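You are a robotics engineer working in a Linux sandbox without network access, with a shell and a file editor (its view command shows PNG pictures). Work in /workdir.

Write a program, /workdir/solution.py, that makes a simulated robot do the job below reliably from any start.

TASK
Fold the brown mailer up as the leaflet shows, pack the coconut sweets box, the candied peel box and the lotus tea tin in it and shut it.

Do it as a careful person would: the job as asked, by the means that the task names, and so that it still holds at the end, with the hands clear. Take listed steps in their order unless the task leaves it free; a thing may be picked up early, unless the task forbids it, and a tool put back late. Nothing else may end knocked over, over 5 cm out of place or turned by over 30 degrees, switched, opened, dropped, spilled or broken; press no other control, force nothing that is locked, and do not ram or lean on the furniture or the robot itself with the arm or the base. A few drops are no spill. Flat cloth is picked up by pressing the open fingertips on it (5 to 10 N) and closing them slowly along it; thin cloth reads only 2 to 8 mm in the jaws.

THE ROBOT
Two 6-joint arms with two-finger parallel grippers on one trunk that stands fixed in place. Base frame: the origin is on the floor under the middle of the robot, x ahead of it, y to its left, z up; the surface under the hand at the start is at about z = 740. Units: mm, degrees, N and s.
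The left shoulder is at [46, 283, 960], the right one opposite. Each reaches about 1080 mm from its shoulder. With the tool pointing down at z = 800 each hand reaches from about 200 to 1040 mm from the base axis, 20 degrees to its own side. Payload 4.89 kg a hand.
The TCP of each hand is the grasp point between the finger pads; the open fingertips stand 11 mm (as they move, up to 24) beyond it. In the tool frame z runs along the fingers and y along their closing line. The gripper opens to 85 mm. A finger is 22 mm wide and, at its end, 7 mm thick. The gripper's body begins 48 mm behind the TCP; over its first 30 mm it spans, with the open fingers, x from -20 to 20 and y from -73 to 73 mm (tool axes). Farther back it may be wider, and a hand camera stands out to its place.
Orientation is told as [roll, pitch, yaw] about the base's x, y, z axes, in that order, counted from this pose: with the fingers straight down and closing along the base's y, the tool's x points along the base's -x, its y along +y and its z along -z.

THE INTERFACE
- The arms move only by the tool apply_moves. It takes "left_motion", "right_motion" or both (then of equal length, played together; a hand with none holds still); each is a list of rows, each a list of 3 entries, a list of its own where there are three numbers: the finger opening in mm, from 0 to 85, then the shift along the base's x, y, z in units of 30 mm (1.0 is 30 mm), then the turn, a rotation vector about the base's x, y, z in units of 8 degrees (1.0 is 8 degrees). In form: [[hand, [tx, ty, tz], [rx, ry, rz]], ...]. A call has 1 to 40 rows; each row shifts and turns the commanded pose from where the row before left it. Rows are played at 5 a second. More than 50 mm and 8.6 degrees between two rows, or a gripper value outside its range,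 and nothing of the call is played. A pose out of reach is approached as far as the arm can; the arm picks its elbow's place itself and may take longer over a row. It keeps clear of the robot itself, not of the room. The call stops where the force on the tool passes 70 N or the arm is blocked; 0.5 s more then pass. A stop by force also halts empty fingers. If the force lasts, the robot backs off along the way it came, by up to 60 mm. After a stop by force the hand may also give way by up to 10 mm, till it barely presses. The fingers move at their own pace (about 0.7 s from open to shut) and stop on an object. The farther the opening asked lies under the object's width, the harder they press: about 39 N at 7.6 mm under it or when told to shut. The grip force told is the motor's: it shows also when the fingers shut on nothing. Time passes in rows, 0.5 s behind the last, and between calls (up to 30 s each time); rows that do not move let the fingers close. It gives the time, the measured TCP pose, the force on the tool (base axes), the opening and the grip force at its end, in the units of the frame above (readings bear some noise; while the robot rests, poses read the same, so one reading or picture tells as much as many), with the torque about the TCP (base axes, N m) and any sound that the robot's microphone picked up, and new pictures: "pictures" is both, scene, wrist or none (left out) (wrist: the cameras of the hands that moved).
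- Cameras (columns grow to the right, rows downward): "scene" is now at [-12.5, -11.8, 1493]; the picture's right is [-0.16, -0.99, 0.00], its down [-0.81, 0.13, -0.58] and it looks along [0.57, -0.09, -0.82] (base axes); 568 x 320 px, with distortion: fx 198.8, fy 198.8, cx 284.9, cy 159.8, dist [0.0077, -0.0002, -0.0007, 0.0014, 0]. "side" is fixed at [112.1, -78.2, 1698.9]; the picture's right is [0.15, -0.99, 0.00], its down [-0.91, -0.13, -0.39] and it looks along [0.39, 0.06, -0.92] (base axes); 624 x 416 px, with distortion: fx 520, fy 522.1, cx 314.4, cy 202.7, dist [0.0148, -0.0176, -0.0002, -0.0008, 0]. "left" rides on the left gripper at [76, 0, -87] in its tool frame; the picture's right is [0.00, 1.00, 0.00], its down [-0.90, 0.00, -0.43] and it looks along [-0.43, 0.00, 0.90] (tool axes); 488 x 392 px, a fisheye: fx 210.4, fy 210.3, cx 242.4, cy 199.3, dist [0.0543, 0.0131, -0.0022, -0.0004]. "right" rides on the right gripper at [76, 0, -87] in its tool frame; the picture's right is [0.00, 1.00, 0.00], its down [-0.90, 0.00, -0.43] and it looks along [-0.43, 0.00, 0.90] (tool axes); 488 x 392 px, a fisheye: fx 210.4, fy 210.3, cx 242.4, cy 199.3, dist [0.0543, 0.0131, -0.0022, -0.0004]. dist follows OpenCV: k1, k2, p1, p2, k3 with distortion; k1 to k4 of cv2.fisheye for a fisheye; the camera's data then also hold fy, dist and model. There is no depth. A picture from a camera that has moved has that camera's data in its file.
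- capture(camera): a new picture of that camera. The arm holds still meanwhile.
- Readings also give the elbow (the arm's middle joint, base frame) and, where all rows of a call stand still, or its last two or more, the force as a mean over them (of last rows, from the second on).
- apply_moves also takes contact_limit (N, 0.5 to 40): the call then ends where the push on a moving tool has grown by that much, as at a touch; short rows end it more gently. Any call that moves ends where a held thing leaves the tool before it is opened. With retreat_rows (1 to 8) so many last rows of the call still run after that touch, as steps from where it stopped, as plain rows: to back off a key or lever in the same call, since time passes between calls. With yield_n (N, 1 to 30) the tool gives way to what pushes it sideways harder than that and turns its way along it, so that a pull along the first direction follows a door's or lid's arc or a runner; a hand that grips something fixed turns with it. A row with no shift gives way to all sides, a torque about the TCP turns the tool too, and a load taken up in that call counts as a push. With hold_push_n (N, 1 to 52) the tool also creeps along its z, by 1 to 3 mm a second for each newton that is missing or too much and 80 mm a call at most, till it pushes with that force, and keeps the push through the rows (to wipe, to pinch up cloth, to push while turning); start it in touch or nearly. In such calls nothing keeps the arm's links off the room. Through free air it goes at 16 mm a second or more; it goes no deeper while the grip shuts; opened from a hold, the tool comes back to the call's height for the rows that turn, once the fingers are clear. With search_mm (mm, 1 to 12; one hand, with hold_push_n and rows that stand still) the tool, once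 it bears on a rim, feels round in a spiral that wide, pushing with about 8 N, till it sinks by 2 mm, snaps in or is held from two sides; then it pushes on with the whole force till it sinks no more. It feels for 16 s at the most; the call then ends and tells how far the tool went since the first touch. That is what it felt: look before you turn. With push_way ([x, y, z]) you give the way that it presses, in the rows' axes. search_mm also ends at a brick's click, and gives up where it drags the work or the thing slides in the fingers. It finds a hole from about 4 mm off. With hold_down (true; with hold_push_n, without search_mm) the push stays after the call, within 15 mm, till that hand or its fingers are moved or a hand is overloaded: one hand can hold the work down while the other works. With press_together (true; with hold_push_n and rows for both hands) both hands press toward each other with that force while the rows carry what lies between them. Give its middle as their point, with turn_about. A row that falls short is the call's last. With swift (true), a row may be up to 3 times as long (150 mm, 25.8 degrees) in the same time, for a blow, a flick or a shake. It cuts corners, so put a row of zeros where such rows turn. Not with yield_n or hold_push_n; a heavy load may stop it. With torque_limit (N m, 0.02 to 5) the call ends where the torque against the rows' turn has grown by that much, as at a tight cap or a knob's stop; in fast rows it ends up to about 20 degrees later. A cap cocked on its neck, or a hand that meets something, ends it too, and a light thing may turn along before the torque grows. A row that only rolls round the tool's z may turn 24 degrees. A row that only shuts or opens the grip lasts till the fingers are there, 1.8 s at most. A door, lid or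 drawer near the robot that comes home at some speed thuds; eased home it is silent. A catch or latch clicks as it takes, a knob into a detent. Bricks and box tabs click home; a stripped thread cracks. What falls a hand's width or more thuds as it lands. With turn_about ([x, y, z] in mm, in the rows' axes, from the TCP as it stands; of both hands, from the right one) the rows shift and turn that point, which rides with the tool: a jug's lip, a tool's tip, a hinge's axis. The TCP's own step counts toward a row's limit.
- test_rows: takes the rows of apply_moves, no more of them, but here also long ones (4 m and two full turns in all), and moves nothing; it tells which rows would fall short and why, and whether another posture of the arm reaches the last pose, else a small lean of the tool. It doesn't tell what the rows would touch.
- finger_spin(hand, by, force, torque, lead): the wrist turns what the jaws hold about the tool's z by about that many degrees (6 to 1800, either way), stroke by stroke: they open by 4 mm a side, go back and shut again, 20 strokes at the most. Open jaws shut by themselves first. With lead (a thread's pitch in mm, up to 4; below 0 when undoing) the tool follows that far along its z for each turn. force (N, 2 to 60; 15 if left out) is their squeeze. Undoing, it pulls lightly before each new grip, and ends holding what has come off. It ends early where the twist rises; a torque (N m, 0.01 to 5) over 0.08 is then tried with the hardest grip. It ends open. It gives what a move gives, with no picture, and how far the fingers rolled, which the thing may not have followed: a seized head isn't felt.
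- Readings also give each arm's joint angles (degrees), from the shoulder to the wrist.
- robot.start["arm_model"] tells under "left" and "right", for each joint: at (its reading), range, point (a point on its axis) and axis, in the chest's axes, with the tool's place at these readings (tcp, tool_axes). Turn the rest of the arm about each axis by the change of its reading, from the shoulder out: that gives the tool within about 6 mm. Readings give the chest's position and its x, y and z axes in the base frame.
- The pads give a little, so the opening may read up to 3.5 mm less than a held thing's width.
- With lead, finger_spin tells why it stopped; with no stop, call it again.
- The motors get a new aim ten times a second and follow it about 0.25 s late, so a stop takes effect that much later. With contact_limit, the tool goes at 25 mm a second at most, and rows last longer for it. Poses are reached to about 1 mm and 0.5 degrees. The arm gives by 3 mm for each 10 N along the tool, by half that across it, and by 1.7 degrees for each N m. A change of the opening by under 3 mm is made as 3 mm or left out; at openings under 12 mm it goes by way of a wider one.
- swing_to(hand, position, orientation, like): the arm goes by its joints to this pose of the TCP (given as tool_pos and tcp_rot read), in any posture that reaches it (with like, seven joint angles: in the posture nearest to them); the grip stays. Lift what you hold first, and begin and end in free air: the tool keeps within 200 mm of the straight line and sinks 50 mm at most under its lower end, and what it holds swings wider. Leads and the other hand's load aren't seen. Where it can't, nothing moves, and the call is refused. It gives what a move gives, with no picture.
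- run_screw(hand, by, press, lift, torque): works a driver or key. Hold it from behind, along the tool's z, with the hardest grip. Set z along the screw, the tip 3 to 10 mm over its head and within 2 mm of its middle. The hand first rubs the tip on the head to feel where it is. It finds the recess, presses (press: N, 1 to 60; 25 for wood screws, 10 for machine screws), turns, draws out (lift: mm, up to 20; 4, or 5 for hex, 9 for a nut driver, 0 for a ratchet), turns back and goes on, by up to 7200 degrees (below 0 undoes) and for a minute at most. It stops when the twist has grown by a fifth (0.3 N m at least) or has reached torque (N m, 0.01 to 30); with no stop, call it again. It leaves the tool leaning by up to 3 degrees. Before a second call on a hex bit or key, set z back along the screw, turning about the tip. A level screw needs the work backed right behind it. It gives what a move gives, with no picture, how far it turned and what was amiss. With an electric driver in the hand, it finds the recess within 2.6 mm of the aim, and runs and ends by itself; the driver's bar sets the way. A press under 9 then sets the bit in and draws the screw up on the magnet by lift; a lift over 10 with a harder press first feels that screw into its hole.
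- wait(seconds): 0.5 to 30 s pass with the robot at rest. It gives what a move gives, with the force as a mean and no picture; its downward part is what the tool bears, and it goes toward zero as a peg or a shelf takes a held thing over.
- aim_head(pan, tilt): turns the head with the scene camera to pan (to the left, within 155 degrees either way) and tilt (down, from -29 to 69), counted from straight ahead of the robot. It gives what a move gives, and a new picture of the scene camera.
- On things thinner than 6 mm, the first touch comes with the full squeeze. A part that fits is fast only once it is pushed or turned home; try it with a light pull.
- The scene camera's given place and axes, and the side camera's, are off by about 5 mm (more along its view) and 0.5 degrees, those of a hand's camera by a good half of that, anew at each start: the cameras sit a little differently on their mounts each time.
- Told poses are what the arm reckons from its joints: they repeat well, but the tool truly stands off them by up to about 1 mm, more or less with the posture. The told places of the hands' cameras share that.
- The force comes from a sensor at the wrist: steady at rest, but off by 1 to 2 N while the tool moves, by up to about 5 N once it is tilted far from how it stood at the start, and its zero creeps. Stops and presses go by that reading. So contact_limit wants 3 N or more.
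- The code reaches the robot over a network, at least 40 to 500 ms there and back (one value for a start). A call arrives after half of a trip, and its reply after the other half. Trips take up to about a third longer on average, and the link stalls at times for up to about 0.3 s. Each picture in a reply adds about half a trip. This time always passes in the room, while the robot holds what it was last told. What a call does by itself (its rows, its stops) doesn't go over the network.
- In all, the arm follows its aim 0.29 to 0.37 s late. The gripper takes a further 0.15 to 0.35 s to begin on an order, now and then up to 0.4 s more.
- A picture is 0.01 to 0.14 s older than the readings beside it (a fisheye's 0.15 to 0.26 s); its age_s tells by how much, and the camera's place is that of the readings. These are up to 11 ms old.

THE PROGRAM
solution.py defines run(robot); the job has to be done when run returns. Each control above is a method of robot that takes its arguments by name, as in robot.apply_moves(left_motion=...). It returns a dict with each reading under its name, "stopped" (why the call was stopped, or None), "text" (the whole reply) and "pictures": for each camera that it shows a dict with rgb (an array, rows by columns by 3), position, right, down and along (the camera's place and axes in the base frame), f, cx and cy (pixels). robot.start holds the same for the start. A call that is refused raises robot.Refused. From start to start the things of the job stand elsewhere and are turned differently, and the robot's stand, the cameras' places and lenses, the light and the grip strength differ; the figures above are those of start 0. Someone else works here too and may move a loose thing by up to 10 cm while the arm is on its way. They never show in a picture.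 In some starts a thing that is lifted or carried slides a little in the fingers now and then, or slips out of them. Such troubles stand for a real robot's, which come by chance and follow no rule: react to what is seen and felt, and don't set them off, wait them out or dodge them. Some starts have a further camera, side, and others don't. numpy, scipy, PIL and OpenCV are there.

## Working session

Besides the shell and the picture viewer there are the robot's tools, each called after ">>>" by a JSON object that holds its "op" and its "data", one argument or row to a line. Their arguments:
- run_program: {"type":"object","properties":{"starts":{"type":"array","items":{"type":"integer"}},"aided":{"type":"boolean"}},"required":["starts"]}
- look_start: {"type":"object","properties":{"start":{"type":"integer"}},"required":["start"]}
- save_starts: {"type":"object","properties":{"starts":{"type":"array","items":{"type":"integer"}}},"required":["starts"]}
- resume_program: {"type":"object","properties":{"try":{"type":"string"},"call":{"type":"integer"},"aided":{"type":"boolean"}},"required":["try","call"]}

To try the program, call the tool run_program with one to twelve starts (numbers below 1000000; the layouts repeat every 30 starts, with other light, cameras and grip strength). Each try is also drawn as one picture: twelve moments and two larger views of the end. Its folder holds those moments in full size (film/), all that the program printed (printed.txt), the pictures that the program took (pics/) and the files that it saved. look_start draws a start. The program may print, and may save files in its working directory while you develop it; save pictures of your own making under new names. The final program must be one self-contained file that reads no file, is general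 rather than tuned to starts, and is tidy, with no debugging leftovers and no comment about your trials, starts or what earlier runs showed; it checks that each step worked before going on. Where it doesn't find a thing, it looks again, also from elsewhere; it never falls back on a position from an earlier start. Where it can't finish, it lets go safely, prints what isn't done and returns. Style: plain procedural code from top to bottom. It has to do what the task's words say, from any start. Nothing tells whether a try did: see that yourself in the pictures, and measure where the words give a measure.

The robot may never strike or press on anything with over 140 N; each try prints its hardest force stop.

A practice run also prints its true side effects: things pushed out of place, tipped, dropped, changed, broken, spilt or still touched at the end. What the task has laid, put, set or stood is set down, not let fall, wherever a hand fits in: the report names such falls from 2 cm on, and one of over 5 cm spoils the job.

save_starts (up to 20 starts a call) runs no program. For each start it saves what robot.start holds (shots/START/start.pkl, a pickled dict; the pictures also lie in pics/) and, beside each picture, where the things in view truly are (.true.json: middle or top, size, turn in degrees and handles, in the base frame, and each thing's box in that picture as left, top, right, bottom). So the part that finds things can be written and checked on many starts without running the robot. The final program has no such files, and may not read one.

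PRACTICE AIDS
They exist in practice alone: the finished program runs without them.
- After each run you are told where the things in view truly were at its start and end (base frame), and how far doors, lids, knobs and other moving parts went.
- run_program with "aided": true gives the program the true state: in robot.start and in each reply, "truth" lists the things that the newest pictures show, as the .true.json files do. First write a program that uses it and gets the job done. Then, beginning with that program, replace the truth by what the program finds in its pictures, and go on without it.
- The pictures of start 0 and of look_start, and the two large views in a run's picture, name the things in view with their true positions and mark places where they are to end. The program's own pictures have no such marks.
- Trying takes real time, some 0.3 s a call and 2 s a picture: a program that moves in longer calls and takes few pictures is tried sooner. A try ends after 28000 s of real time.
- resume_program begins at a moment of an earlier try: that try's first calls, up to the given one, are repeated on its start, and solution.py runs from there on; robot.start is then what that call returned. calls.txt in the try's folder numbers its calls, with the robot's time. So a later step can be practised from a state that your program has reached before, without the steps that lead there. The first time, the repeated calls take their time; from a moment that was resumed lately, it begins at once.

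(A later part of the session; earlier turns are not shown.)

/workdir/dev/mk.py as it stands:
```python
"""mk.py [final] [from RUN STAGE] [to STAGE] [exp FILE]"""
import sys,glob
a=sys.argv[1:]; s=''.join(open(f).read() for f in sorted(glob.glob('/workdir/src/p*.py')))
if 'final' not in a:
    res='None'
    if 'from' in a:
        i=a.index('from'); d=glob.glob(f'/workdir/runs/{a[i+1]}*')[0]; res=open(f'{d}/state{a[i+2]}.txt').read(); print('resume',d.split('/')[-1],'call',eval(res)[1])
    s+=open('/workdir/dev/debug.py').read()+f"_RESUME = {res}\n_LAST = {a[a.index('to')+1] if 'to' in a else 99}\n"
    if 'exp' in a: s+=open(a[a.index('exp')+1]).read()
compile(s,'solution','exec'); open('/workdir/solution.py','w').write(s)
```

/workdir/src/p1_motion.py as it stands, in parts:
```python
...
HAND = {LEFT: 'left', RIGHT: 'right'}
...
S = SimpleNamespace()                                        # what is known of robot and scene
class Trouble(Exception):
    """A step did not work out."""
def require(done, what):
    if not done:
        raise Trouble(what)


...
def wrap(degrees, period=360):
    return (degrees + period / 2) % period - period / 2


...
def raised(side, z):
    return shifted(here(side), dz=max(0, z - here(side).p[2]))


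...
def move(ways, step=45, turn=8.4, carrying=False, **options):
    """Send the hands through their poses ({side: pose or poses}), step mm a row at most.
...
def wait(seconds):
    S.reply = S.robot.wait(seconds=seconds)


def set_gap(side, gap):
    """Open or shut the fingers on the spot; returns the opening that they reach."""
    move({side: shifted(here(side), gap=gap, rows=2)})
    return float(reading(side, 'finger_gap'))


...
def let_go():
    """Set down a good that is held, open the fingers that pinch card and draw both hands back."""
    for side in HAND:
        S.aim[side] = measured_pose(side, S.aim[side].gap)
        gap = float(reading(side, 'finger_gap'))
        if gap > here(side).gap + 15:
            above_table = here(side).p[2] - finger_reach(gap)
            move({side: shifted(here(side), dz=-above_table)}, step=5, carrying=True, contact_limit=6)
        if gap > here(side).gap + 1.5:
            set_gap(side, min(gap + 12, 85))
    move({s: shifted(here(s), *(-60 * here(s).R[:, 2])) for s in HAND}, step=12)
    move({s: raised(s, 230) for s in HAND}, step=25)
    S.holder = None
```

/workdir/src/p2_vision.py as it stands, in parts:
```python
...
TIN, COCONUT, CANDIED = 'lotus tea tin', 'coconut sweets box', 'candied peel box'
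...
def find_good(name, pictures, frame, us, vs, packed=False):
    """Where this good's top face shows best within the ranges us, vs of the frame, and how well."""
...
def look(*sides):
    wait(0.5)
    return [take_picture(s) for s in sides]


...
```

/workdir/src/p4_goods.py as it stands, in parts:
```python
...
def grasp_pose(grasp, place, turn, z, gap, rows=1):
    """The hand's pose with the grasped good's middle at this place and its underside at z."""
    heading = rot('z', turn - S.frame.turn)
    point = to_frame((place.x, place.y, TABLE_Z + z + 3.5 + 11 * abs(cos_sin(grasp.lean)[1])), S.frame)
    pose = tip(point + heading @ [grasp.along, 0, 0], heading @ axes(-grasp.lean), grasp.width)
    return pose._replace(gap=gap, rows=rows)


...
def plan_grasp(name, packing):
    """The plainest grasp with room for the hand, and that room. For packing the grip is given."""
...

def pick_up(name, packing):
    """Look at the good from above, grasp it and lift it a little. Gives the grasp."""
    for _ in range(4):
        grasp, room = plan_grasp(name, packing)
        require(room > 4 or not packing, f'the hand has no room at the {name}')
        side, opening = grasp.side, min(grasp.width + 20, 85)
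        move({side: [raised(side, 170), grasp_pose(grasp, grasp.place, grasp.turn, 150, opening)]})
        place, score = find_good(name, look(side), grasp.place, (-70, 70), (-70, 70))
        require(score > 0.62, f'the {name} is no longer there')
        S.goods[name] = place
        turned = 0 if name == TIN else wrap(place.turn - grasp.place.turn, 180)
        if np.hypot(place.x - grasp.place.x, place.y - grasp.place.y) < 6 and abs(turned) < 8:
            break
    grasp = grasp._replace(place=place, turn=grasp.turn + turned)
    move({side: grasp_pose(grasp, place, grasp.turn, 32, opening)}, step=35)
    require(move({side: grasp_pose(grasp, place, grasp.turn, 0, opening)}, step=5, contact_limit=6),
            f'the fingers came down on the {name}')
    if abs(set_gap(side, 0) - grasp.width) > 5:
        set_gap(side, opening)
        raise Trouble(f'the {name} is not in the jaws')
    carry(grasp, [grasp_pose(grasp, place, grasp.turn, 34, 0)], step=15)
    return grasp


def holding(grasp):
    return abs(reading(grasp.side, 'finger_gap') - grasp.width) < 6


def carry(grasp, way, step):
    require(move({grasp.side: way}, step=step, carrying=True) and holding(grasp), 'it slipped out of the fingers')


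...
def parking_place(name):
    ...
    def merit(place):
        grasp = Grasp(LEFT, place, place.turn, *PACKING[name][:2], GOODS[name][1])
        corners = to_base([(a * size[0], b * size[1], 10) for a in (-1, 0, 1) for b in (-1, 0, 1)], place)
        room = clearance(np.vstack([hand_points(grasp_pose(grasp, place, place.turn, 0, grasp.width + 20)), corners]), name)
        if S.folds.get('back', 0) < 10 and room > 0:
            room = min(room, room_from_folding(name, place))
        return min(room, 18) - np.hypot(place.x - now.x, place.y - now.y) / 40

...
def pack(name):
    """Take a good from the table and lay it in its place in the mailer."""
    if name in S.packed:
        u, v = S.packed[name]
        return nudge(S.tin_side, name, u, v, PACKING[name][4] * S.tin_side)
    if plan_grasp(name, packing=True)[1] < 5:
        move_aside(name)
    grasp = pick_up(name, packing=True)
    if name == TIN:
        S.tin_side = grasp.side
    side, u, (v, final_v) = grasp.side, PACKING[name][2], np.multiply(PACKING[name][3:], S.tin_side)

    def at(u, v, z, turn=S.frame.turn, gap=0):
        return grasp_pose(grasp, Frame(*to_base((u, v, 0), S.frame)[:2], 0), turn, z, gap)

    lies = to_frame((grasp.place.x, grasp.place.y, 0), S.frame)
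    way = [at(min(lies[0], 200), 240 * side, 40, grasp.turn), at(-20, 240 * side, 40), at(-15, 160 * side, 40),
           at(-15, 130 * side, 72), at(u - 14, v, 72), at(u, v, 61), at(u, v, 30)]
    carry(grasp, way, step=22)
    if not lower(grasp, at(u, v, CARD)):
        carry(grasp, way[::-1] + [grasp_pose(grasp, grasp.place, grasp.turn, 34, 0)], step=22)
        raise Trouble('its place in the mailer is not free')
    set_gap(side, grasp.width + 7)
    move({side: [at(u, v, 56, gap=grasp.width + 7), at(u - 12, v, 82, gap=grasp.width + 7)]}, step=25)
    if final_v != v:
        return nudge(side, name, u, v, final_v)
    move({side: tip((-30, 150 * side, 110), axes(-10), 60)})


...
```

```bash
cd /workdir && cat dev/debug.py; cat dev/f.sh
```

```text
# ======================= development only
import sys, pickle, base64, traceback, inspect as _I
_D = SimpleNamespace(calls=0, truth={}, pics=0, rec=[], last={}, lid=None)
_KEY = {'front': 'FW', 'back': 'BW', 'lid': 'L', 'tuck': 'TF', 'front ear': 'FE', 'back ear': 'BE', 'wing': 'LW', 'outer': 'OW', 'top': 'WT', 'inner': 'IW'}
def _short(n): return _KEY[n] if isinstance(n, str) else 'RL'[n[1] > 0] + _KEY[n[0]]
def _where():
    skip = ('move', 'call', '_where', 'run', 'set_gap', 'wait', 'look', 'take_picture', '<listcomp>', 'carry', 'carry_out', 'g')
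    out = []; f = sys._getframe()
    while f:
        if f.f_globals is globals() and f.f_code.co_name not in skip and f.f_code.co_name[0] != '_': out.append(f'{f.f_code.co_name}:{f.f_lineno}')
        f = f.f_back
    return '<'.join(out[:2])
def _angles(names=None):
    A = {''.join(w[0] for w in n.split()[2:]).upper(): t['now'] for n, t in _D.truth.items() if 'now' in t and 'mailer' in n}
    return {k: v for k, v in A.items() if not names or k in names}
def _tframe():
    t = _D.truth.get('brown mailer')
    return Frame(t['centre'][0], t['centre'][1], wrap(t['yaw'] + 90)) if t else None
def _state():
    t = _tframe(); s = ' '.join(f'{k}={v:.0f}' for k, v in sorted(_angles().items()) if abs(v) > 2.5)
    if t: s += f' box{np.round(to_frame((t.x, t.y, 0), S.frame)[:2]).astype(int).tolist()},{t.turn - S.frame.turn:.0f}'
    k = _D.truth.get('brown mailer tuck flap')
    if k and 744 < k['centre'][2] < 840 and S.folds.get('back', 0) < 10: s += f" tz{k['centre'][2] - 740:.0f}"
    return s.replace(', ', ',')
class _Proxy:
    def __init__(s, robot): s.robot = robot; s.start = robot.start; s.Refused = robot.Refused
    def __getattr__(s, name):
        def call(**k):
            r = getattr(s.robot, name)(**k); _D.calls += 1
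            if r.get('truth'): _D.truth = {t['name']: t for t in r['truth']}
            for n, t in _D.truth.items():
                if n in GOODS or n == 'brown mailer':
                    c = np.array(t['centre']); o = _D.last.get(n); _D.last[n] = c
                    far = min(np.linalg.norm(c - r[h + '_tool_pos']) for h in ('left', 'right')) if 'left_tool_pos' in r else 999
                    if o is not None and np.linalg.norm(c - o) > 25 and 'slide_to' not in _where() and 'hold_at' not in _where() and 'nudge' not in _where() and (n == 'brown mailer' or far > 45):
                        print('    0 MOVED', _D.calls, _where(), n[:7], np.round(c - o).tolist(), 'tilt', t.get('tilt'))
            if name == 'capture': _D.pics += 1; return r
            if 'L' in _angles(): _D.lid = (_angles()['L'], _angles().get('TF'))
            F = {h[0]: np.round(np.array(r[h + '_contact_force']) @ rot('z', S.frame.turn)).astype(int).tolist() for h in ('left', 'right')}
            notes = [l[:110] for l in r['text'].split('\n') if 'heard' in l or 'out of reach' in l]
            if r['stopped']: notes.append('STOP ' + r['stopped'][:75])
            line = f"{_D.calls} t{r['t']:.0f} {_where()} {F} g{r['left_finger_gap']},{r['right_finger_gap']} {_state()} {' '.join(notes)}".replace(', ', ',').replace("'", '')
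            _D.full.write(line + '\n')
            dull = all('heard: click' in n or ('left the tool' in n and 'pack' not in line and 'pick' not in line and 'aside' not in line) or ('changed by as much' in n and ('lower' in line or 'shut_lid' in line)) for n in notes)
            if not dull or max(np.linalg.norm(f) for f in F.values()) > 38: print('   ', line)
            return r
        return call
def _dump(): return pickle.dumps({k: _plain(v) for k, v in vars(S).items() if k not in ('robot', 'reply')})
def _plain(v):
    if isinstance(v, Frame): return ('F', *map(float, v))
    if isinstance(v, Pose): return ('P', *v)
    if isinstance(v, dict): return {k: _plain(x) for k, x in v.items()}
    return v
def _rich(v):
    if isinstance(v, tuple) and v and isinstance(v[0], str) and v[0] in 'FP': return (Frame if v[0] == 'F' else Pose)(*v[1:])
    if isinstance(v, dict): return {k: _rich(x) for k, x in v.items()}
    return v
_fm, _fg = find_mailer, find_good
def find_mailer(pictures, states):
    before, pre = S.frame, _dump()
    fit, state = _fm(pictures, states)
    t, A = _tframe(), _angles(); d = to_frame((fit.frame.x, fit.frame.y, 0), before)
    _D.rec.append(dict(kind='mailer', pics=list(range(_D.pics - len(pictures), _D.pics)), state=pre, states=list(states), truth=_D.truth, where=_where()))
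    seen = ' '.join(f"{_short(n)}={fit.folds[n]:.0f}/{A.get(_short(n), np.nan):.0f}" for n in state)
    print(f"  look {_D.calls} {_I.stack(0)[2].function} sh{fit.share:.2f} moved({d[0]:.1f},{d[1]:.1f},{fit.frame.turn - before.turn:.1f})"
          + (f" err({fit.frame.x - t.x:.1f},{fit.frame.y - t.y:.1f},{fit.frame.turn - t.turn:.1f})" if t else '') + ' ' + seen.replace('/nan', ''))
    return fit, state
def find_good(name, pictures, frame, us, vs, packed=False, **k):
    r, score = _fg(name, pictures, frame, us, vs, packed, **k); t = _D.truth.get(name)
    _D.rec.append(dict(kind='good', name=name, pics=list(range(_D.pics - len(pictures), _D.pics)), state=_dump(), truth=_D.truth, args=(tuple(frame), us, vs, packed)))
    s = f"  {name[:4]} {_D.calls} {_I.stack(0)[1].function} sc{score:.2f} at{np.round(to_frame((r.x, r.y, 0), S.frame if packed else S.table)[:2]).astype(int).tolist()},{wrap(r.turn, 180):.0f}"
    if t: s += f" err({r.x - t['centre'][0]:.1f},{r.y - t['centre'][1]:.1f},{0 if name == TIN else wrap(r.turn - t['yaw'], 180):.0f}) z{t['centre'][2] - 740:.0f} tilt{t.get('tilt')}"
    if t and (score < 0.62 or np.hypot(r.x - t['centre'][0], r.y - t['centre'][1]) > 7): s += ' MISSED'
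    print(s.replace(', ', ','))
    return r, score
_TRY = [0]
def _counted(f):
    def g(*a):
        ok = f(*a)
        if not ok: print('RETRY', f.__name__, a, _D.calls, _state())
        return ok
    return g
def run(robot):
    sys.stdout = open('log.txt', 'w', buffering=1); _D.full = open('full.txt', 'w', buffering=1)
    try:
        begin(_Proxy(robot)); first = 0
        if _RESUME:
            first, _D.calls, blob = _RESUME
            vars(S).update({k: _rich(v) for k, v in pickle.loads(base64.b64decode(blob)).items()})
        for i, step in list(enumerate([('survey', survey, lambda: True)] + STEPS))[first:_LAST + 1]:
            print(f'STAGE {i} {step[0]} call {_D.calls} t={S.reply.get("t")}')
            open(f'state{i}.txt', 'w').write(repr((i, _D.calls, base64.b64encode(_dump()).decode())))
            if i: carry_out(step[0], step[1], _counted(step[2]), *step[3:])
            else:
                survey(); print('  table', np.round(S.table, 1).tolist(), 'blank', np.round(S.frame, 1).tolist(), len(S.housings))
        print('DONE', _state(), 'LID', _D.lid, 't', S.reply['t'])
    except Exception as e:
        print('FAILED', _state()); print(''.join(traceback.format_exc().splitlines(True)[-7:]))
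        if isinstance(e, Trouble): let_go()
    pickle.dump(_D.rec, open('rec.pkl', 'wb'))
    sys.stdout.close(); sys.stdout = sys.__stdout__
# f.sh RUN first last [keys regex]: calls of a run, only the angles asked for
cd /workdir; python3 - "$@" <<'PY'
import sys,glob,re
a=sys.argv[1:]; d=glob.glob(f'runs/{a[0]}*')[-1]; keys=a[3] if len(a)>3 else '.*'
for l in open(d+'/full.txt'):
    n=int(l.split()[0])
    if int(a[1])<=n<=int(a[2]):
        l=re.sub(r'<\w+:\d+','',l.rstrip()); l=re.sub(r' ([A-Z]+)=-?\d+',lambda m:m.group(0) if re.fullmatch(keys,m.group(1)) else '',l)
        print(l.replace('{l: ','').replace(',r: ','').replace('}','').replace('stopped in ','')[:190])
PY
```

```bash
cd /workdir && cp -r src dev/src_056 && python3 - <<'EOF'
import re
p='src/p4_goods.py'; s=open(p).read()
old=s[s.index("def pick_up("):s.index("def holding(")]
new='''def apart(a, b):
    return np.hypot(a.x - b.x, a.y - b.y)


def pick_up(name, packing):
    """Look at the good from above, grasp it and lift it a little. Gives the grasp."""
    for _ in range(4):
        grasp, room = plan_grasp(name, packing)
        require(room > 4 or not packing, f'the hand has no room at the {name}')
        side, opening = grasp.side, min(grasp.width + 20, 85)
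        move({side: [raised(side, 170), grasp_pose(grasp, grasp.place, grasp.turn, 150, opening)]})
        place, score = find_good(name, look(side), grasp.place, (-70, 70), (-70, 70))
        require(score > 0.62, f'the {name} is no longer there')
        S.goods[name] = place
        turned = 0 if name == TIN else wrap(place.turn - grasp.place.turn, 180)
        if apart(place, grasp.place) < 6 and abs(turned) < 8:
            break
    grasp = grasp._replace(place=place, turn=grasp.turn + turned)
    move({side: grasp_pose(grasp, place, grasp.turn, 32, opening)}, step=35)
    require(move({side: grasp_pose(grasp, place, grasp.turn, 0, opening)}, step=5, contact_limit=6),
            f'the fingers came down on the {name}')
    gap = set_gap(side, 0)
    seen, score = find_good(name, look(side), place, (-70, 70), (-70, 70))
    if abs(gap - grasp.width) > 5 or (score > 0.5 and apart(seen, place) > 8):
        set_gap(side, opening)
        raise Trouble(f'the {name} does not sit right in the jaws')
    carry(grasp, [grasp_pose(grasp, place, grasp.turn, 34, 0)], step=15)
    return grasp


'''
s=s.replace(old,new)
s=s.replace("return min(room, 18) - np.hypot(place.x - now.x, place.y - now.y) / 40","return min(room, 18) - apart(place, now) / 40")
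s=s.replace("at(u - 14, v, 72), at(u, v, 61), at(u, v, 30)]","at(u - 14, v, 72), at(u, v, 61)]")
open(p,'w').write(s)
p='src/p1_motion.py'; s=open(p).read()
s=s.replace('''draw both hands back."""
    for side in HAND:''','''draw both hands back."""
    wait(1)
    for side in HAND:''')
open(p,'w').write(s)
EOF
python3 dev/mk.py && echo built
```

```text
built
```

>>> {"op": "run_program", "data": {
  "starts": [51,45,54,55,56,57,58,59,60,61],
  "aided": true
}}

```text
start 51: the program ran to its end; ended at 875 s after 461 calls; force stops 0; side effects: none; picture: runs/057_start51/film.png
truly, at the start (base frame, mm): brown mailer middle [489.0, 15.0, 741.0], turned -64.0 degrees; coconut sweets box middle [665.0, 279.0, 751.0], turned -148.0 degrees; brown mailer inside top [492.0, 17.0, 743.0], turned -64.0 degrees; candied peel box middle [476.0, -251.0, 750.0], turned -66.0 degrees; lotus tea tin middle [713.0, -262.0, 752.0], turned -129.0 degrees; filter housing middle [651.0, -378.0, 807.0], turned -90.0 degrees; filter housing middle [546.0, -378.0, 807.0], turned -90.0 degrees; brown mailer left lid wing middle [578.0, 172.0, 741.0], turned to 0.0 degrees (shut 90.0, open 0.0); brown mailer left back ear middle [506.0, 148.0, 741.0], turned to 0.0 degrees (shut 90.0, open 0.0); filter housing middle [441.0, -378.0, 807.0], turned -90.0 degrees; brown mailer left inner wall middle [410.0, 176.0, 741.0], turned to -0.0 degrees (shut 90.0, open 0.0); brown mailer left wall top middle [422.0, 150.0, 741.0], turned to -0.0 degrees (shut 90.0, open 0.0); brown mailer left outer wall middle [436.0, 123.0, 741.0], turned to -0.0 degrees (shut 90.0, open 0.0); brown mailer lid middle [623.0, 81.0, 741.0], turned to -0.0 degrees (shut 90.0, open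 0.0); brown mailer tuck flap middle [686.0, 113.0, 741.0], turned to -0.0 degrees (shut 90.0, open 0.0); drip plate middle [443.0, 401.0, 747.0], turned -90.0 degrees
truly, at the end (base frame, mm): brown mailer middle [512.0, 6.0, 741.0], turned -84.0 degrees; coconut sweets box middle [510.0, 58.0, 754.0], turned -179.0 degrees; brown mailer inside top [516.0, 6.0, 743.0], turned -84.0 degrees; candied peel box middle [515.0, 1.0, 753.0], turned 5.0 degrees; lotus tea tin middle [537.0, -46.0, 755.0], turned -151.0 degrees; brown mailer left wall top middle [503.0, 96.0, 794.0], turned to 94.1 degrees (shut 90.0, open 0.0); brown mailer right wall top middle [521.0, -84.0, 795.0], turned to 89.6 degrees (shut 90.0, open 0.0); brown mailer left lid wing middle [505.0, 86.0, 773.0], turned to 95.2 degrees (shut 90.0, open 0.0); brown mailer left outer wall middle [503.0, 99.0, 768.0], turned to 89.5 degrees (shut 90.0, open 0.0); brown mailer right lid wing middle [521.0, -75.0, 773.0], turned to 93.1 degrees (shut 90.0, open 0.0); brown mailer right outer wall middle [521.0, -87.0, 768.0], turned to 89.5 degrees (shut 90.0, open 0.0); brown mailer left inner wall middle [504.0, 92.0, 768.0], turned to 85.2 degrees (shut 90.0, open 0.0); brown mailer left back ear middle [531.0, 98.0, 766.0], turned to 89.4 degrees (shut 90.0, open 0.0); brown mailer right inner wall middle [521.0, -80.0, 769.0], turned to 89.6 degrees (shut 90.0, open 0.0); brown mailer right front ear middle [493.0, -87.0, 767.0], turned to 89.4 degrees (shut 90.0, open 0.0); brown mailer left front ear middle [475.0, 93.0, 767.0], turned to 89.4 degrees (shut 90.0, open 0.0)
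truly, parts that move: brown mailer left lid wing turns from 90 (shut) to 0 (open) degrees: 0 at the start, 0 to 161.5 on the way, 95.2 at the end; brown mailer left back ear turns from 90 (shut) to 0 (open) degrees: 0 at the start, -25.5 to 142.1 on the way, 89.4 at the end; brown mailer left inner wall turns from 90 (shut) to 0 (open) degrees: -0 at the start, -0 to 101.1 on the way, 85.2 at the end; brown mailer left wall top turns from 90 (shut) to 0 (open) degrees: -0 at the start, -0.5 to 95.5 on the way, 94.1 at the end; brown mailer left outer wall turns from 90 (shut) to 0 (open) degrees: -0 at the start, -0.3 to 90.4 on the way, 89.5 at the end; brown mailer lid turns from 90 (shut) to 0 (open) degrees: -0 at the start, -19.1 to 91.5 on the way, 91.4 at the end; brown mailer tuck flap turns from 90 (shut) to 0 (open) degrees: -0 at the start, -0 to 117.3 on the way, 88.1 at the end; brown mailer right inner wall turns from 90 (shut) to 0 (open) degrees: 0 at the start, 0 to 109.7 on the way, 89.6 at the end

start 45: the program ran to its end; ended at 207 s after 159 calls; force stops 0; side effects: none; picture: runs/057_start45/film.png
truly, at the start (base frame, mm): brown mailer middle [419.0, 3.0, 741.0], turned -67.0 degrees; coconut sweets box middle [457.0, 258.0, 751.0], turned -75.0 degrees; brown mailer inside top [423.0, 5.0, 743.0], turned -67.0 degrees; candied peel box middle [618.0, -170.0, 750.0], turned -152.0 degrees; lotus tea tin middle [481.0, -275.0, 752.0], turned 102.0 degrees; filter housing middle [601.0, -378.0, 807.0], turned -90.0 degrees; filter housing middle [496.0, -378.0, 807.0], turned -90.0 degrees; bamboo tray middle [563.0, 466.0, 750.0], turned -90.0 degrees; brown mailer tuck flap middle [622.0, 88.0, 741.0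], turned to -0.0 degrees (shut 90.0, open 0.0); leaflet middle [796.0, 571.0, 873.0], turned -90.0 degrees; brown mailer left lid wing middle [518.0, 154.0, 741.0], turned to 0.0 degrees (shut 90.0, open 0.0); yellow end piece middle [571.0, -458.0, 747.0], turned -90.0 degrees; leaflet middle [797.0, 6.0, 873.0], turned -89.0 degrees; filter housing middle [391.0, -378.0, 807.0], turned -90.0 degrees; brown mailer right inner wall middle [488.0, -162.0, 741.0], turned to 0.0 degrees (shut 90.0, open 0.0); brown mailer lid middle [557.0, 61.0, 741.0], turned to -0.0 degrees (shut 90.0, open 0.0)
truly, at the end (base frame, mm): brown mailer middle [419.0, 3.0, 741.0], turned -67.0 degrees; coconut sweets box middle [380.0, 272.0, 751.0], turned -67.0 degrees; brown mailer inside top [423.0, 5.0, 743.0], turned -67.0 degrees; candied peel box middle [618.0, -170.0, 750.0], turned -152.0 degrees; lotus tea tin middle [481.0, -275.0, 752.0], turned 102.0 degrees; brown mailer right wall top middle [476.0, -135.0, 741.0], turned to -0.0 degrees (shut 90.0, open 0.0); brown mailer right inner wall middle [488.0, -162.0, 741.0], turned to 0.0 degrees (shut 90.0, open 0.0); brown mailer left wall top middle [361.0, 142.0, 741.0], turned to -0.0 degrees (shut 90.0, open 0.0); brown mailer left inner wall middle [350.0, 168.0, 741.0], turned to -0.0 degrees (shut 90.0, open 0.0); brown mailer right outer wall middle [465.0, -108.0, 741.0], turned to -0.0 degrees (shut 90.0, open 0.0); brown mailer left outer wall middle [373.0, 114.0, 741.0], turned to -0.0 degrees (shut 90.0, open 0.0); brown mailer right front ear middle [393.0, -128.0, 741.0], turned to -0.0 degrees (shut 90.0, open 0.0); brown mailer left front ear middle [308.0, 77.0, 741.0], turned to -0.0 degrees (shut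 90.0, open 0.0); brown mailer right back ear middle [530.0, -71.0, 741.0], turned to 0.0 degrees (shut 90.0, open 0.0); brown mailer left back ear middle [445.0, 134.0, 741.0], turned to 0.0 degrees (shut 90.0, open 0.0); filter housing middle [496.0, -378.0, 807.0], turned -90.0 degrees
truly, parts that move: brown mailer tuck flap turns from 90 (shut) to 0 (open) degrees: -0 at the start, -0 to -0 on the way, -0 at the end; brown mailer left lid wing turns from 90 (shut) to 0 (open) degrees: 0 at the start, 0 to 0 on the way, 0 at the end; brown mailer right inner wall turns from 90 (shut) to 0 (open) degrees: 0 at the start, 0 to 0 on the way, 0 at the end; brown mailer lid turns from 90 (shut) to 0 (open) degrees: -0 at the start, -0 to -0 on the way, -0 at the end; brown mailer right lid wing turns from 90 (shut) to 0 (open) degrees: 0 at the start, 0 to 0 on the way, 0 at the end; brown mailer right back ear turns from 90 (shut) to 0 (open) degrees: 0 at the start, 0 to 0 on the way, 0 at the end; brown mailer right wall top turns from 90 (shut) to 0 (open) degrees: -0 at the start, -0 to -0 on the way, -0 at the end; brown mailer right outer wall turns from 90 (shut) to 0 (open) degrees: -0 at the start, -0 to -0 on the way, -0 at the end

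start 54: the program ran to its end; ended at 739 s after 351 calls; force stops 0; side effects: none; picture: runs/057_start54/film.png
truly, at the start (base frame, mm): brown mailer middle [497.0, -14.0, 741.0], turned -96.0 degrees; coconut sweets box middle [672.0, 166.0, 751.0], turned -99.0 degrees; brown mailer inside top [501.0, -15.0, 743.0], turned -96.0 degrees; candied peel box middle [593.0, -337.0, 750.0], turned -134.0 degrees; lotus tea tin middle [578.0, -244.0, 752.0], turned -123.0 degrees; filter housing middle [546.0, -428.0, 807.0], turned -90.0 degrees; brown mailer left inner wall middle [516.0, 163.0, 741.0], turned to -0.0 degrees (shut 90.0, open 0.0); filter housing middle [651.0, -428.0, 807.0], turned -90.0 degrees; brown mailer left wall top middle [513.0, 135.0, 741.0], turned to -0.0 degrees (shut 90.0, open 0.0); brown mailer left outer wall middle [510.0, 105.0, 741.0], turned to -0.0 degrees (shut 90.0, open 0.0); filter housing middle [441.0, -428.0, 807.0], turned -90.0 degrees; brown mailer left back ear middle [582.0, 88.0, 741.0], turned to 0.0 degrees (shut 90.0, open 0.0); brown mailer left front ear middle [435.0, 104.0, 741.0], turned to -0.0 degrees (shut 90.0, open 0.0); brown mailer left lid wing middle [657.0, 70.0, 741.0], turned to 0.0 degrees (shut 90.0, open 0.0); brown mailer right inner wall middle [478.0, -192.0, 741.0], turned to 0.0 degrees (shut 90.0, open 0.0); brown mailer back wall middle [572.0, -23.0, 741.0], turned to -0.0 degrees (shut 90.0, open 0.0)
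truly, at the end (base frame, mm): brown mailer middle [513.0, -41.0, 741.0], turned -84.0 degrees; coconut sweets box middle [516.0, 11.0, 754.0], turned 169.0 degrees; brown mailer inside top [517.0, -41.0, 743.0], turned -84.0 degrees; candied peel box middle [516.0, -47.0, 753.0], turned 6.0 degrees; lotus tea tin middle [539.0, -93.0, 755.0], turned -114.0 degrees; brown mailer left wall top middle [504.0, 49.0, 794.0], turned to 92.3 degrees (shut 90.0, open 0.0); brown mailer right wall top middle [522.0, -131.0, 794.0], turned to 92.3 degrees (shut 90.0, open 0.0); brown mailer left lid wing middle [506.0, 40.0, 773.0], turned to 92.5 degrees (shut 90.0, open 0.0); brown mailer left outer wall middle [503.0, 52.0, 768.0], turned to 89.5 degrees (shut 90.0, open 0.0); brown mailer right lid wing middle [522.0, -121.0, 773.0], turned to 94.3 degrees (shut 90.0, open 0.0); brown mailer right outer wall middle [523.0, -134.0, 768.0], turned to 89.5 degrees (shut 90.0, open 0.0); brown mailer left inner wall middle [504.0, 45.0, 769.0], turned to 87.0 degrees (shut 90.0, open 0.0); brown mailer left back ear middle [531.0, 51.0, 766.0], turned to 89.4 degrees (shut 90.0, open 0.0); brown mailer right inner wall middle [522.0, -127.0, 769.0], turned to 86.9 degrees (shut 90.0, open 0.0); brown mailer right front ear middle [494.0, -134.0, 767.0], turned to 89.4 degrees (shut 90.0, open 0.0); brown mailer right back ear middle [550.0, -128.0, 766.0], turned to 89.4 degrees (shut 90.0, open 0.0)
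truly, parts that move: brown mailer left inner wall turns from 90 (shut) to 0 (open) degrees: -0 at the start, -0 to 99.2 on the way, 87 at the end; brown mailer left wall top turns from 90 (shut) to 0 (open) degrees: -0 at the start, -0.5 to 97.4 on the way, 92.3 at the end; brown mailer left outer wall turns from 90 (shut) to 0 (open) degrees: -0 at the start, -0.1 to 90.4 on the way, 89.5 at the end; brown mailer left back ear turns from 90 (shut) to 0 (open) degrees: 0 at the start, -22.2 to 141.9 on the way, 89.4 at the end; brown mailer left front ear turns from 90 (shut) to 0 (open) degrees: -0 at the start, -12.9 to 144.3 on the way, 89.4 at the end; brown mailer left lid wing turns from 90 (shut) to 0 (open) degrees: 0 at the start, 0 to 159.5 on the way, 92.5 at the end; brown mailer right inner wall turns from 90 (shut) to 0 (open) degrees: 0 at the start, 0 to 110.6 on the way, 86.9 at the end; brown mailer back wall turns from 90 (shut) to 0 (open) degrees: -0 at the start, -0 to 145.9 on the way, 91.3 at the end

start 55: the program ran to its end; ended at 760 s after 371 calls; force stops 0; side effects: none; picture: runs/057_start55/film.png
truly, at the start (base frame, mm): brown mailer middle [570.0, 54.0, 741.0], turned -100.0 degrees; coconut sweets box middle [618.0, 325.0, 751.0], turned 143.0 degrees; brown mailer inside top [574.0, 53.0, 743.0], turned -100.0 degrees; candied peel box middle [532.0, -205.0, 750.0], turned -4.0 degrees; lotus tea tin middle [708.0, -189.0, 752.0], turned -164.0 degrees; brown mailer left inner wall middle [600.0, 230.0, 741.0], turned to -0.0 degrees (shut 90.0, open 0.0); brown mailer left wall top middle [595.0, 202.0, 741.0], turned to -0.0 degrees (shut 90.0, open 0.0); brown mailer left outer wall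 middle [590.0, 172.0, 741.0], turned to -0.0 degrees (shut 90.0, open 0.0); brown mailer left front ear middle [516.0, 176.0, 741.0], turned to -0.0 degrees (shut 90.0, open 0.0); filter housing middle [646.0, -328.0, 807.0], turned -90.0 degrees; brown mailer left back ear middle [662.0, 151.0, 741.0], turned to 0.0 degrees (shut 90.0, open 0.0); filter housing middle [541.0, -328.0, 807.0], turned -90.0 degrees; drip plate middle [543.0, 451.0, 747.0], turned -90.0 degrees; filter housing middle [751.0, -328.0, 807.0], turned -90.0 degrees; domed lid middle [433.0, 438.0, 758.0], turned -90.0 degrees; brown mailer left lid wing middle [735.0, 128.0, 741.0], turned to 0.0 degrees (shut 90.0, open 0.0)
truly, at the end (base frame, mm): brown mailer middle [580.0, 60.0, 741.0], turned -86.0 degrees; coconut sweets box middle [581.0, 112.0, 754.0], turned 180.0 degrees; brown mailer inside top [584.0, 60.0, 743.0], turned -86.0 degrees; candied peel box middle [586.0, 56.0, 753.0], turned 3.0 degrees; lotus tea tin middle [602.0, 7.0, 755.0], turned -166.0 degrees; brown mailer left wall top middle [574.0, 150.0, 795.0], turned to 84.7 degrees (shut 90.0, open 0.0); brown mailer right wall top middle [586.0, -30.0, 794.0], turned to 92.9 degrees (shut 90.0, open 0.0); brown mailer left lid wing middle [576.0, 141.0, 773.0], turned to 92.5 degrees (shut 90.0, open 0.0); brown mailer left outer wall middle [574.0, 154.0, 768.0], turned to 89.5 degrees (shut 90.0, open 0.0); brown mailer right lid wing middle [586.0, -20.0, 773.0], turned to 95.6 degrees (shut 90.0, open 0.0); brown mailer right outer wall middle [586.0, -33.0, 768.0], turned to 89.5 degrees (shut 90.0, open 0.0); brown mailer left inner wall middle [574.0, 146.0, 769.0], turned to 94.5 degrees (shut 90.0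, open 0.0); brown mailer left back ear middle [601.0, 152.0, 766.0], turned to 89.4 degrees (shut 90.0, open 0.0); brown mailer right inner wall middle [586.0, -26.0, 768.0], turned to 86.3 degrees (shut 90.0, open 0.0); brown mailer right front ear middle [558.0, -32.0, 767.0], turned to 89.4 degrees (shut 90.0, open 0.0); brown mailer right back ear middle [613.0, -28.0, 766.0], turned to 89.4 degrees (shut 90.0, open 0.0)
truly, parts that move: brown mailer left inner wall turns from 90 (shut) to 0 (open) degrees: -0 at the start, -0 to 107.7 on the way, 94.5 at the end; brown mailer left wall top turns from 90 (shut) to 0 (open) degrees: -0 at the start, -0.6 to 87.7 on the way, 84.7 at the end; brown mailer left outer wall turns from 90 (shut) to 0 (open) degrees: -0 at the start, -0.4 to 90.4 on the way, 89.5 at the end; brown mailer left front ear turns from 90 (shut) to 0 (open) degrees: -0 at the start, -7.9 to 143.4 on the way, 89.4 at the end; brown mailer left back ear turns from 90 (shut) to 0 (open) degrees: 0 at the start, -23.3 to 140.4 on the way, 89.4 at the end; brown mailer left lid wing turns from 90 (shut) to 0 (open) degrees: 0 at the start, -1.3 to 157.1 on the way, 92.5 at the end; brown mailer right back ear turns from 90 (shut) to 0 (open) degrees: 0 at the start, -23.3 to 142.8 on the way, 89.4 at the end; brown mailer right lid wing turns from 90 (shut) to 0 (open) degrees: 0 at the start, 0 to 162.2 on the way, 95.6 at the end

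start 56: the program ran to its end; ended at 737 s after 378 calls; force stops 0; side effects: none; picture: runs/057_start56/film.png
truly, at the start (base frame, mm): brown mailer middle [511.0, -62.0, 741.0], turned -105.0 degrees; coconut sweets box middle [646.0, 203.0, 751.0], turned -109.0 degrees; brown mailer inside top [515.0, -63.0, 743.0], turned -105.0 degrees; candied peel box middle [750.0, -348.0, 750.0], turned 168.0 degrees; lotus tea tin middle [624.0, -323.0, 752.0], turned -127.0 degrees; filter housing middle [596.0, -428.0, 807.0], turned -90.0 degrees; filter housing middle [701.0, -428.0, 807.0], turned -90.0 degrees; filter housing middle [491.0, -428.0, 807.0], turned -90.0 degrees; yellow end piece middle [581.0, -508.0, 747.0], turned -90.0 degrees; yellow end piece middle [671.0, -508.0, 747.0], turned -90.0 degrees; yellow end piece middle [491.0, -508.0, 747.0], turned -90.0 degrees; brown mailer left inner wall middle [558.0, 111.0, 741.0], turned to -0.0 degrees (shut 90.0, open 0.0); red sealing ring middle [554.0, -634.0, 760.0], turned -90.0 degrees; brown mailer left wall top middle [551.0, 83.0, 741.0], turned to -0.0 degrees (shut 90.0, open 0.0); brown mailer left back ear middle [612.0, 26.0, 741.0], turned to 0.0 degrees (shut 90.0, open 0.0); brown mailer left outer wall middle [543.0, 54.0, 741.0], turned to -0.0 degrees (shut 90.0, open 0.0)
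truly, at the end (base frame, mm): brown mailer middle [529.0, -44.0, 741.0], turned -85.0 degrees; coconut sweets box middle [528.0, 9.0, 754.0], turned 2.0 degrees; brown mailer inside top [533.0, -44.0, 743.0], turned -85.0 degrees; candied peel box middle [533.0, -50.0, 753.0], turned -176.0 degrees; lotus tea tin middle [557.0, -97.0, 755.0], turned -67.0 degrees; brown mailer left wall top middle [522.0, 46.0, 795.0], turned to 90.2 degrees (shut 90.0, open 0.0); brown mailer right wall top middle [537.0, -134.0, 794.0], turned to 93.3 degrees (shut 90.0, open 0.0); brown mailer left lid wing middle [523.0, 36.0, 773.0], turned to 94.4 degrees (shut 90.0, open 0.0); brown mailer left outer wall middle [521.0, 49.0, 768.0], turned to 89.5 degrees (shut 90.0, open 0.0); brown mailer right lid wing middle [537.0, -124.0, 773.0], turned to 95.0 degrees (shut 90.0, open 0.0); brown mailer right outer wall middle [537.0, -137.0, 768.0], turned to 89.5 degrees (shut 90.0, open 0.0); brown mailer left inner wall middle [522.0, 42.0, 769.0], turned to 89.0 degrees (shut 90.0, open 0.0); brown mailer left back ear middle [549.0, 48.0, 766.0], turned to 89.4 degrees (shut 90.0, open 0.0); brown mailer right inner wall middle [537.0, -130.0, 768.0], turned to 85.9 degrees (shut 90.0, open 0.0); brown mailer right front ear middle [509.0, -136.0, 767.0], turned to 89.4 degrees (shut 90.0, open 0.0); brown mailer left front ear middle [493.0, 43.0, 767.0], turned to 89.4 degrees (shut 90.0, open 0.0)
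truly, parts that move: brown mailer left inner wall turns from 90 (shut) to 0 (open) degrees: -0 at the start, -0 to 102.9 on the way, 89 at the end; brown mailer left wall top turns from 90 (shut) to 0 (open) degrees: -0 at the start, -0.6 to 90.6 on the way, 90.2 at the end; brown mailer left back ear turns from 90 (shut) to 0 (open) degrees: 0 at the start, -22 to 142.9 on the way, 89.4 at the end; brown mailer left outer wall turns from 90 (shut) to 0 (open) degrees: -0 at the start, -0.1 to 90.5 on the way, 89.5 at the end; brown mailer right lid wing turns from 90 (shut) to 0 (open) degrees: 0 at the start, 0 to 161.2 on the way, 95 at the end; brown mailer lid turns from 90 (shut) to 0 (open) degrees: -0 at the start, -18.3 to 91.5 on the way, 91.4 at the end; brown mailer back wall turns from 90 (shut) to 0 (open) degrees: -0 at the start, -0 to 145.9 on the way, 91.4 at the end; brown mailer tuck flap turns from 90 (shut) to 0 (open) degrees: -0 at the start, -0 to 116.4 on the way, 88.1 at the end

start 57: the program ran to its end; ended at 802 s after 486 calls; force stops 0; side effects: none; picture: runs/057_start57/film.png
truly, at the start (base frame, mm): brown mailer middle [500.0, -18.0, 741.0], turned -84.0 degrees; coconut sweets box middle [670.0, 196.0, 751.0], turned -147.0 degrees; brown mailer inside top [504.0, -17.0, 743.0], turned -84.0 degrees; candied peel box middle [649.0, -286.0, 750.0], turned -164.0 degrees; lotus tea tin middle [698.0, -179.0, 752.0], turned 126.0 degrees; filter housing middle [651.0, -378.0, 807.0], turned -90.0 degrees; filter housing middle [546.0, -378.0, 807.0], turned -90.0 degrees; brown mailer left inner wall middle [481.0, 160.0, 741.0], turned to -0.0 degrees (shut 90.0, open 0.0); brown mailer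 left wall top middle [484.0, 131.0, 741.0], turned to -0.0 degrees (shut 90.0, open 0.0); brown mailer left back ear middle [562.0, 101.0, 741.0], turned to 0.0 degrees (shut 90.0, open 0.0); brown mailer left outer wall middle [488.0, 102.0, 741.0], turned to -0.0 degrees (shut 90.0, open 0.0); filter housing middle [441.0, -378.0, 807.0], turned -90.0 degrees; yellow end piece middle [621.0, -458.0, 747.0], turned -90.0 degrees; brown mailer left lid wing middle [639.0, 99.0, 741.0], turned to 0.0 degrees (shut 90.0, open 0.0); brown mailer left front ear middle [415.0, 85.0, 741.0], turned to -0.0 degrees (shut 90.0, open 0.0); yellow end piece middle [531.0, -458.0, 747.0], turned -90.0 degrees
truly, at the end (base frame, mm): brown mailer middle [510.0, 10.0, 741.0], turned -90.0 degrees; coconut sweets box middle [678.0, 200.0, 751.0], turned 178.0 degrees; brown mailer inside top [514.0, 10.0, 743.0], turned -90.0 degrees; candied peel box middle [649.0, -286.0, 750.0], turned -164.0 degrees; lotus tea tin middle [531.0, 64.0, 755.0], turned 151.0 degrees; brown mailer left lid wing middle [559.0, 111.0, 842.0], turned to -1.0 degrees (shut 90.0, open 0.0); brown mailer tuck flap middle [558.0, 10.0, 912.0], turned to 0.9 degrees (shut 90.0, open 0.0); brown mailer right lid wing middle [559.0, -91.0, 842.0], turned to 0.0 degrees (shut 90.0, open 0.0); filter housing middle [651.0, -378.0, 807.0], turned -90.0 degrees; brown mailer lid middle [559.0, 10.0, 842.0], turned to 1.0 degrees (shut 90.0, open 0.0); brown mailer left wall top middle [510.0, 100.0, 794.0], turned to 92.1 degrees (shut 90.0, open 0.0); filter housing middle [546.0, -378.0, 807.0], turned -90.0 degrees; brown mailer right wall top middle [510.0, -80.0, 795.0], turned to 89.9 degrees (shut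 90.0, open 0.0); brown mailer left back ear middle [538.0, 100.0, 767.0], turned to 89.4 degrees (shut 90.0, open 0.0); brown mailer right back ear middle [538.0, -80.0, 767.0], turned to 89.4 degrees (shut 90.0, open 0.0); brown mailer left outer wall middle [510.0, 104.0, 768.0], turned to 89.5 degrees (shut 90.0, open 0.0)
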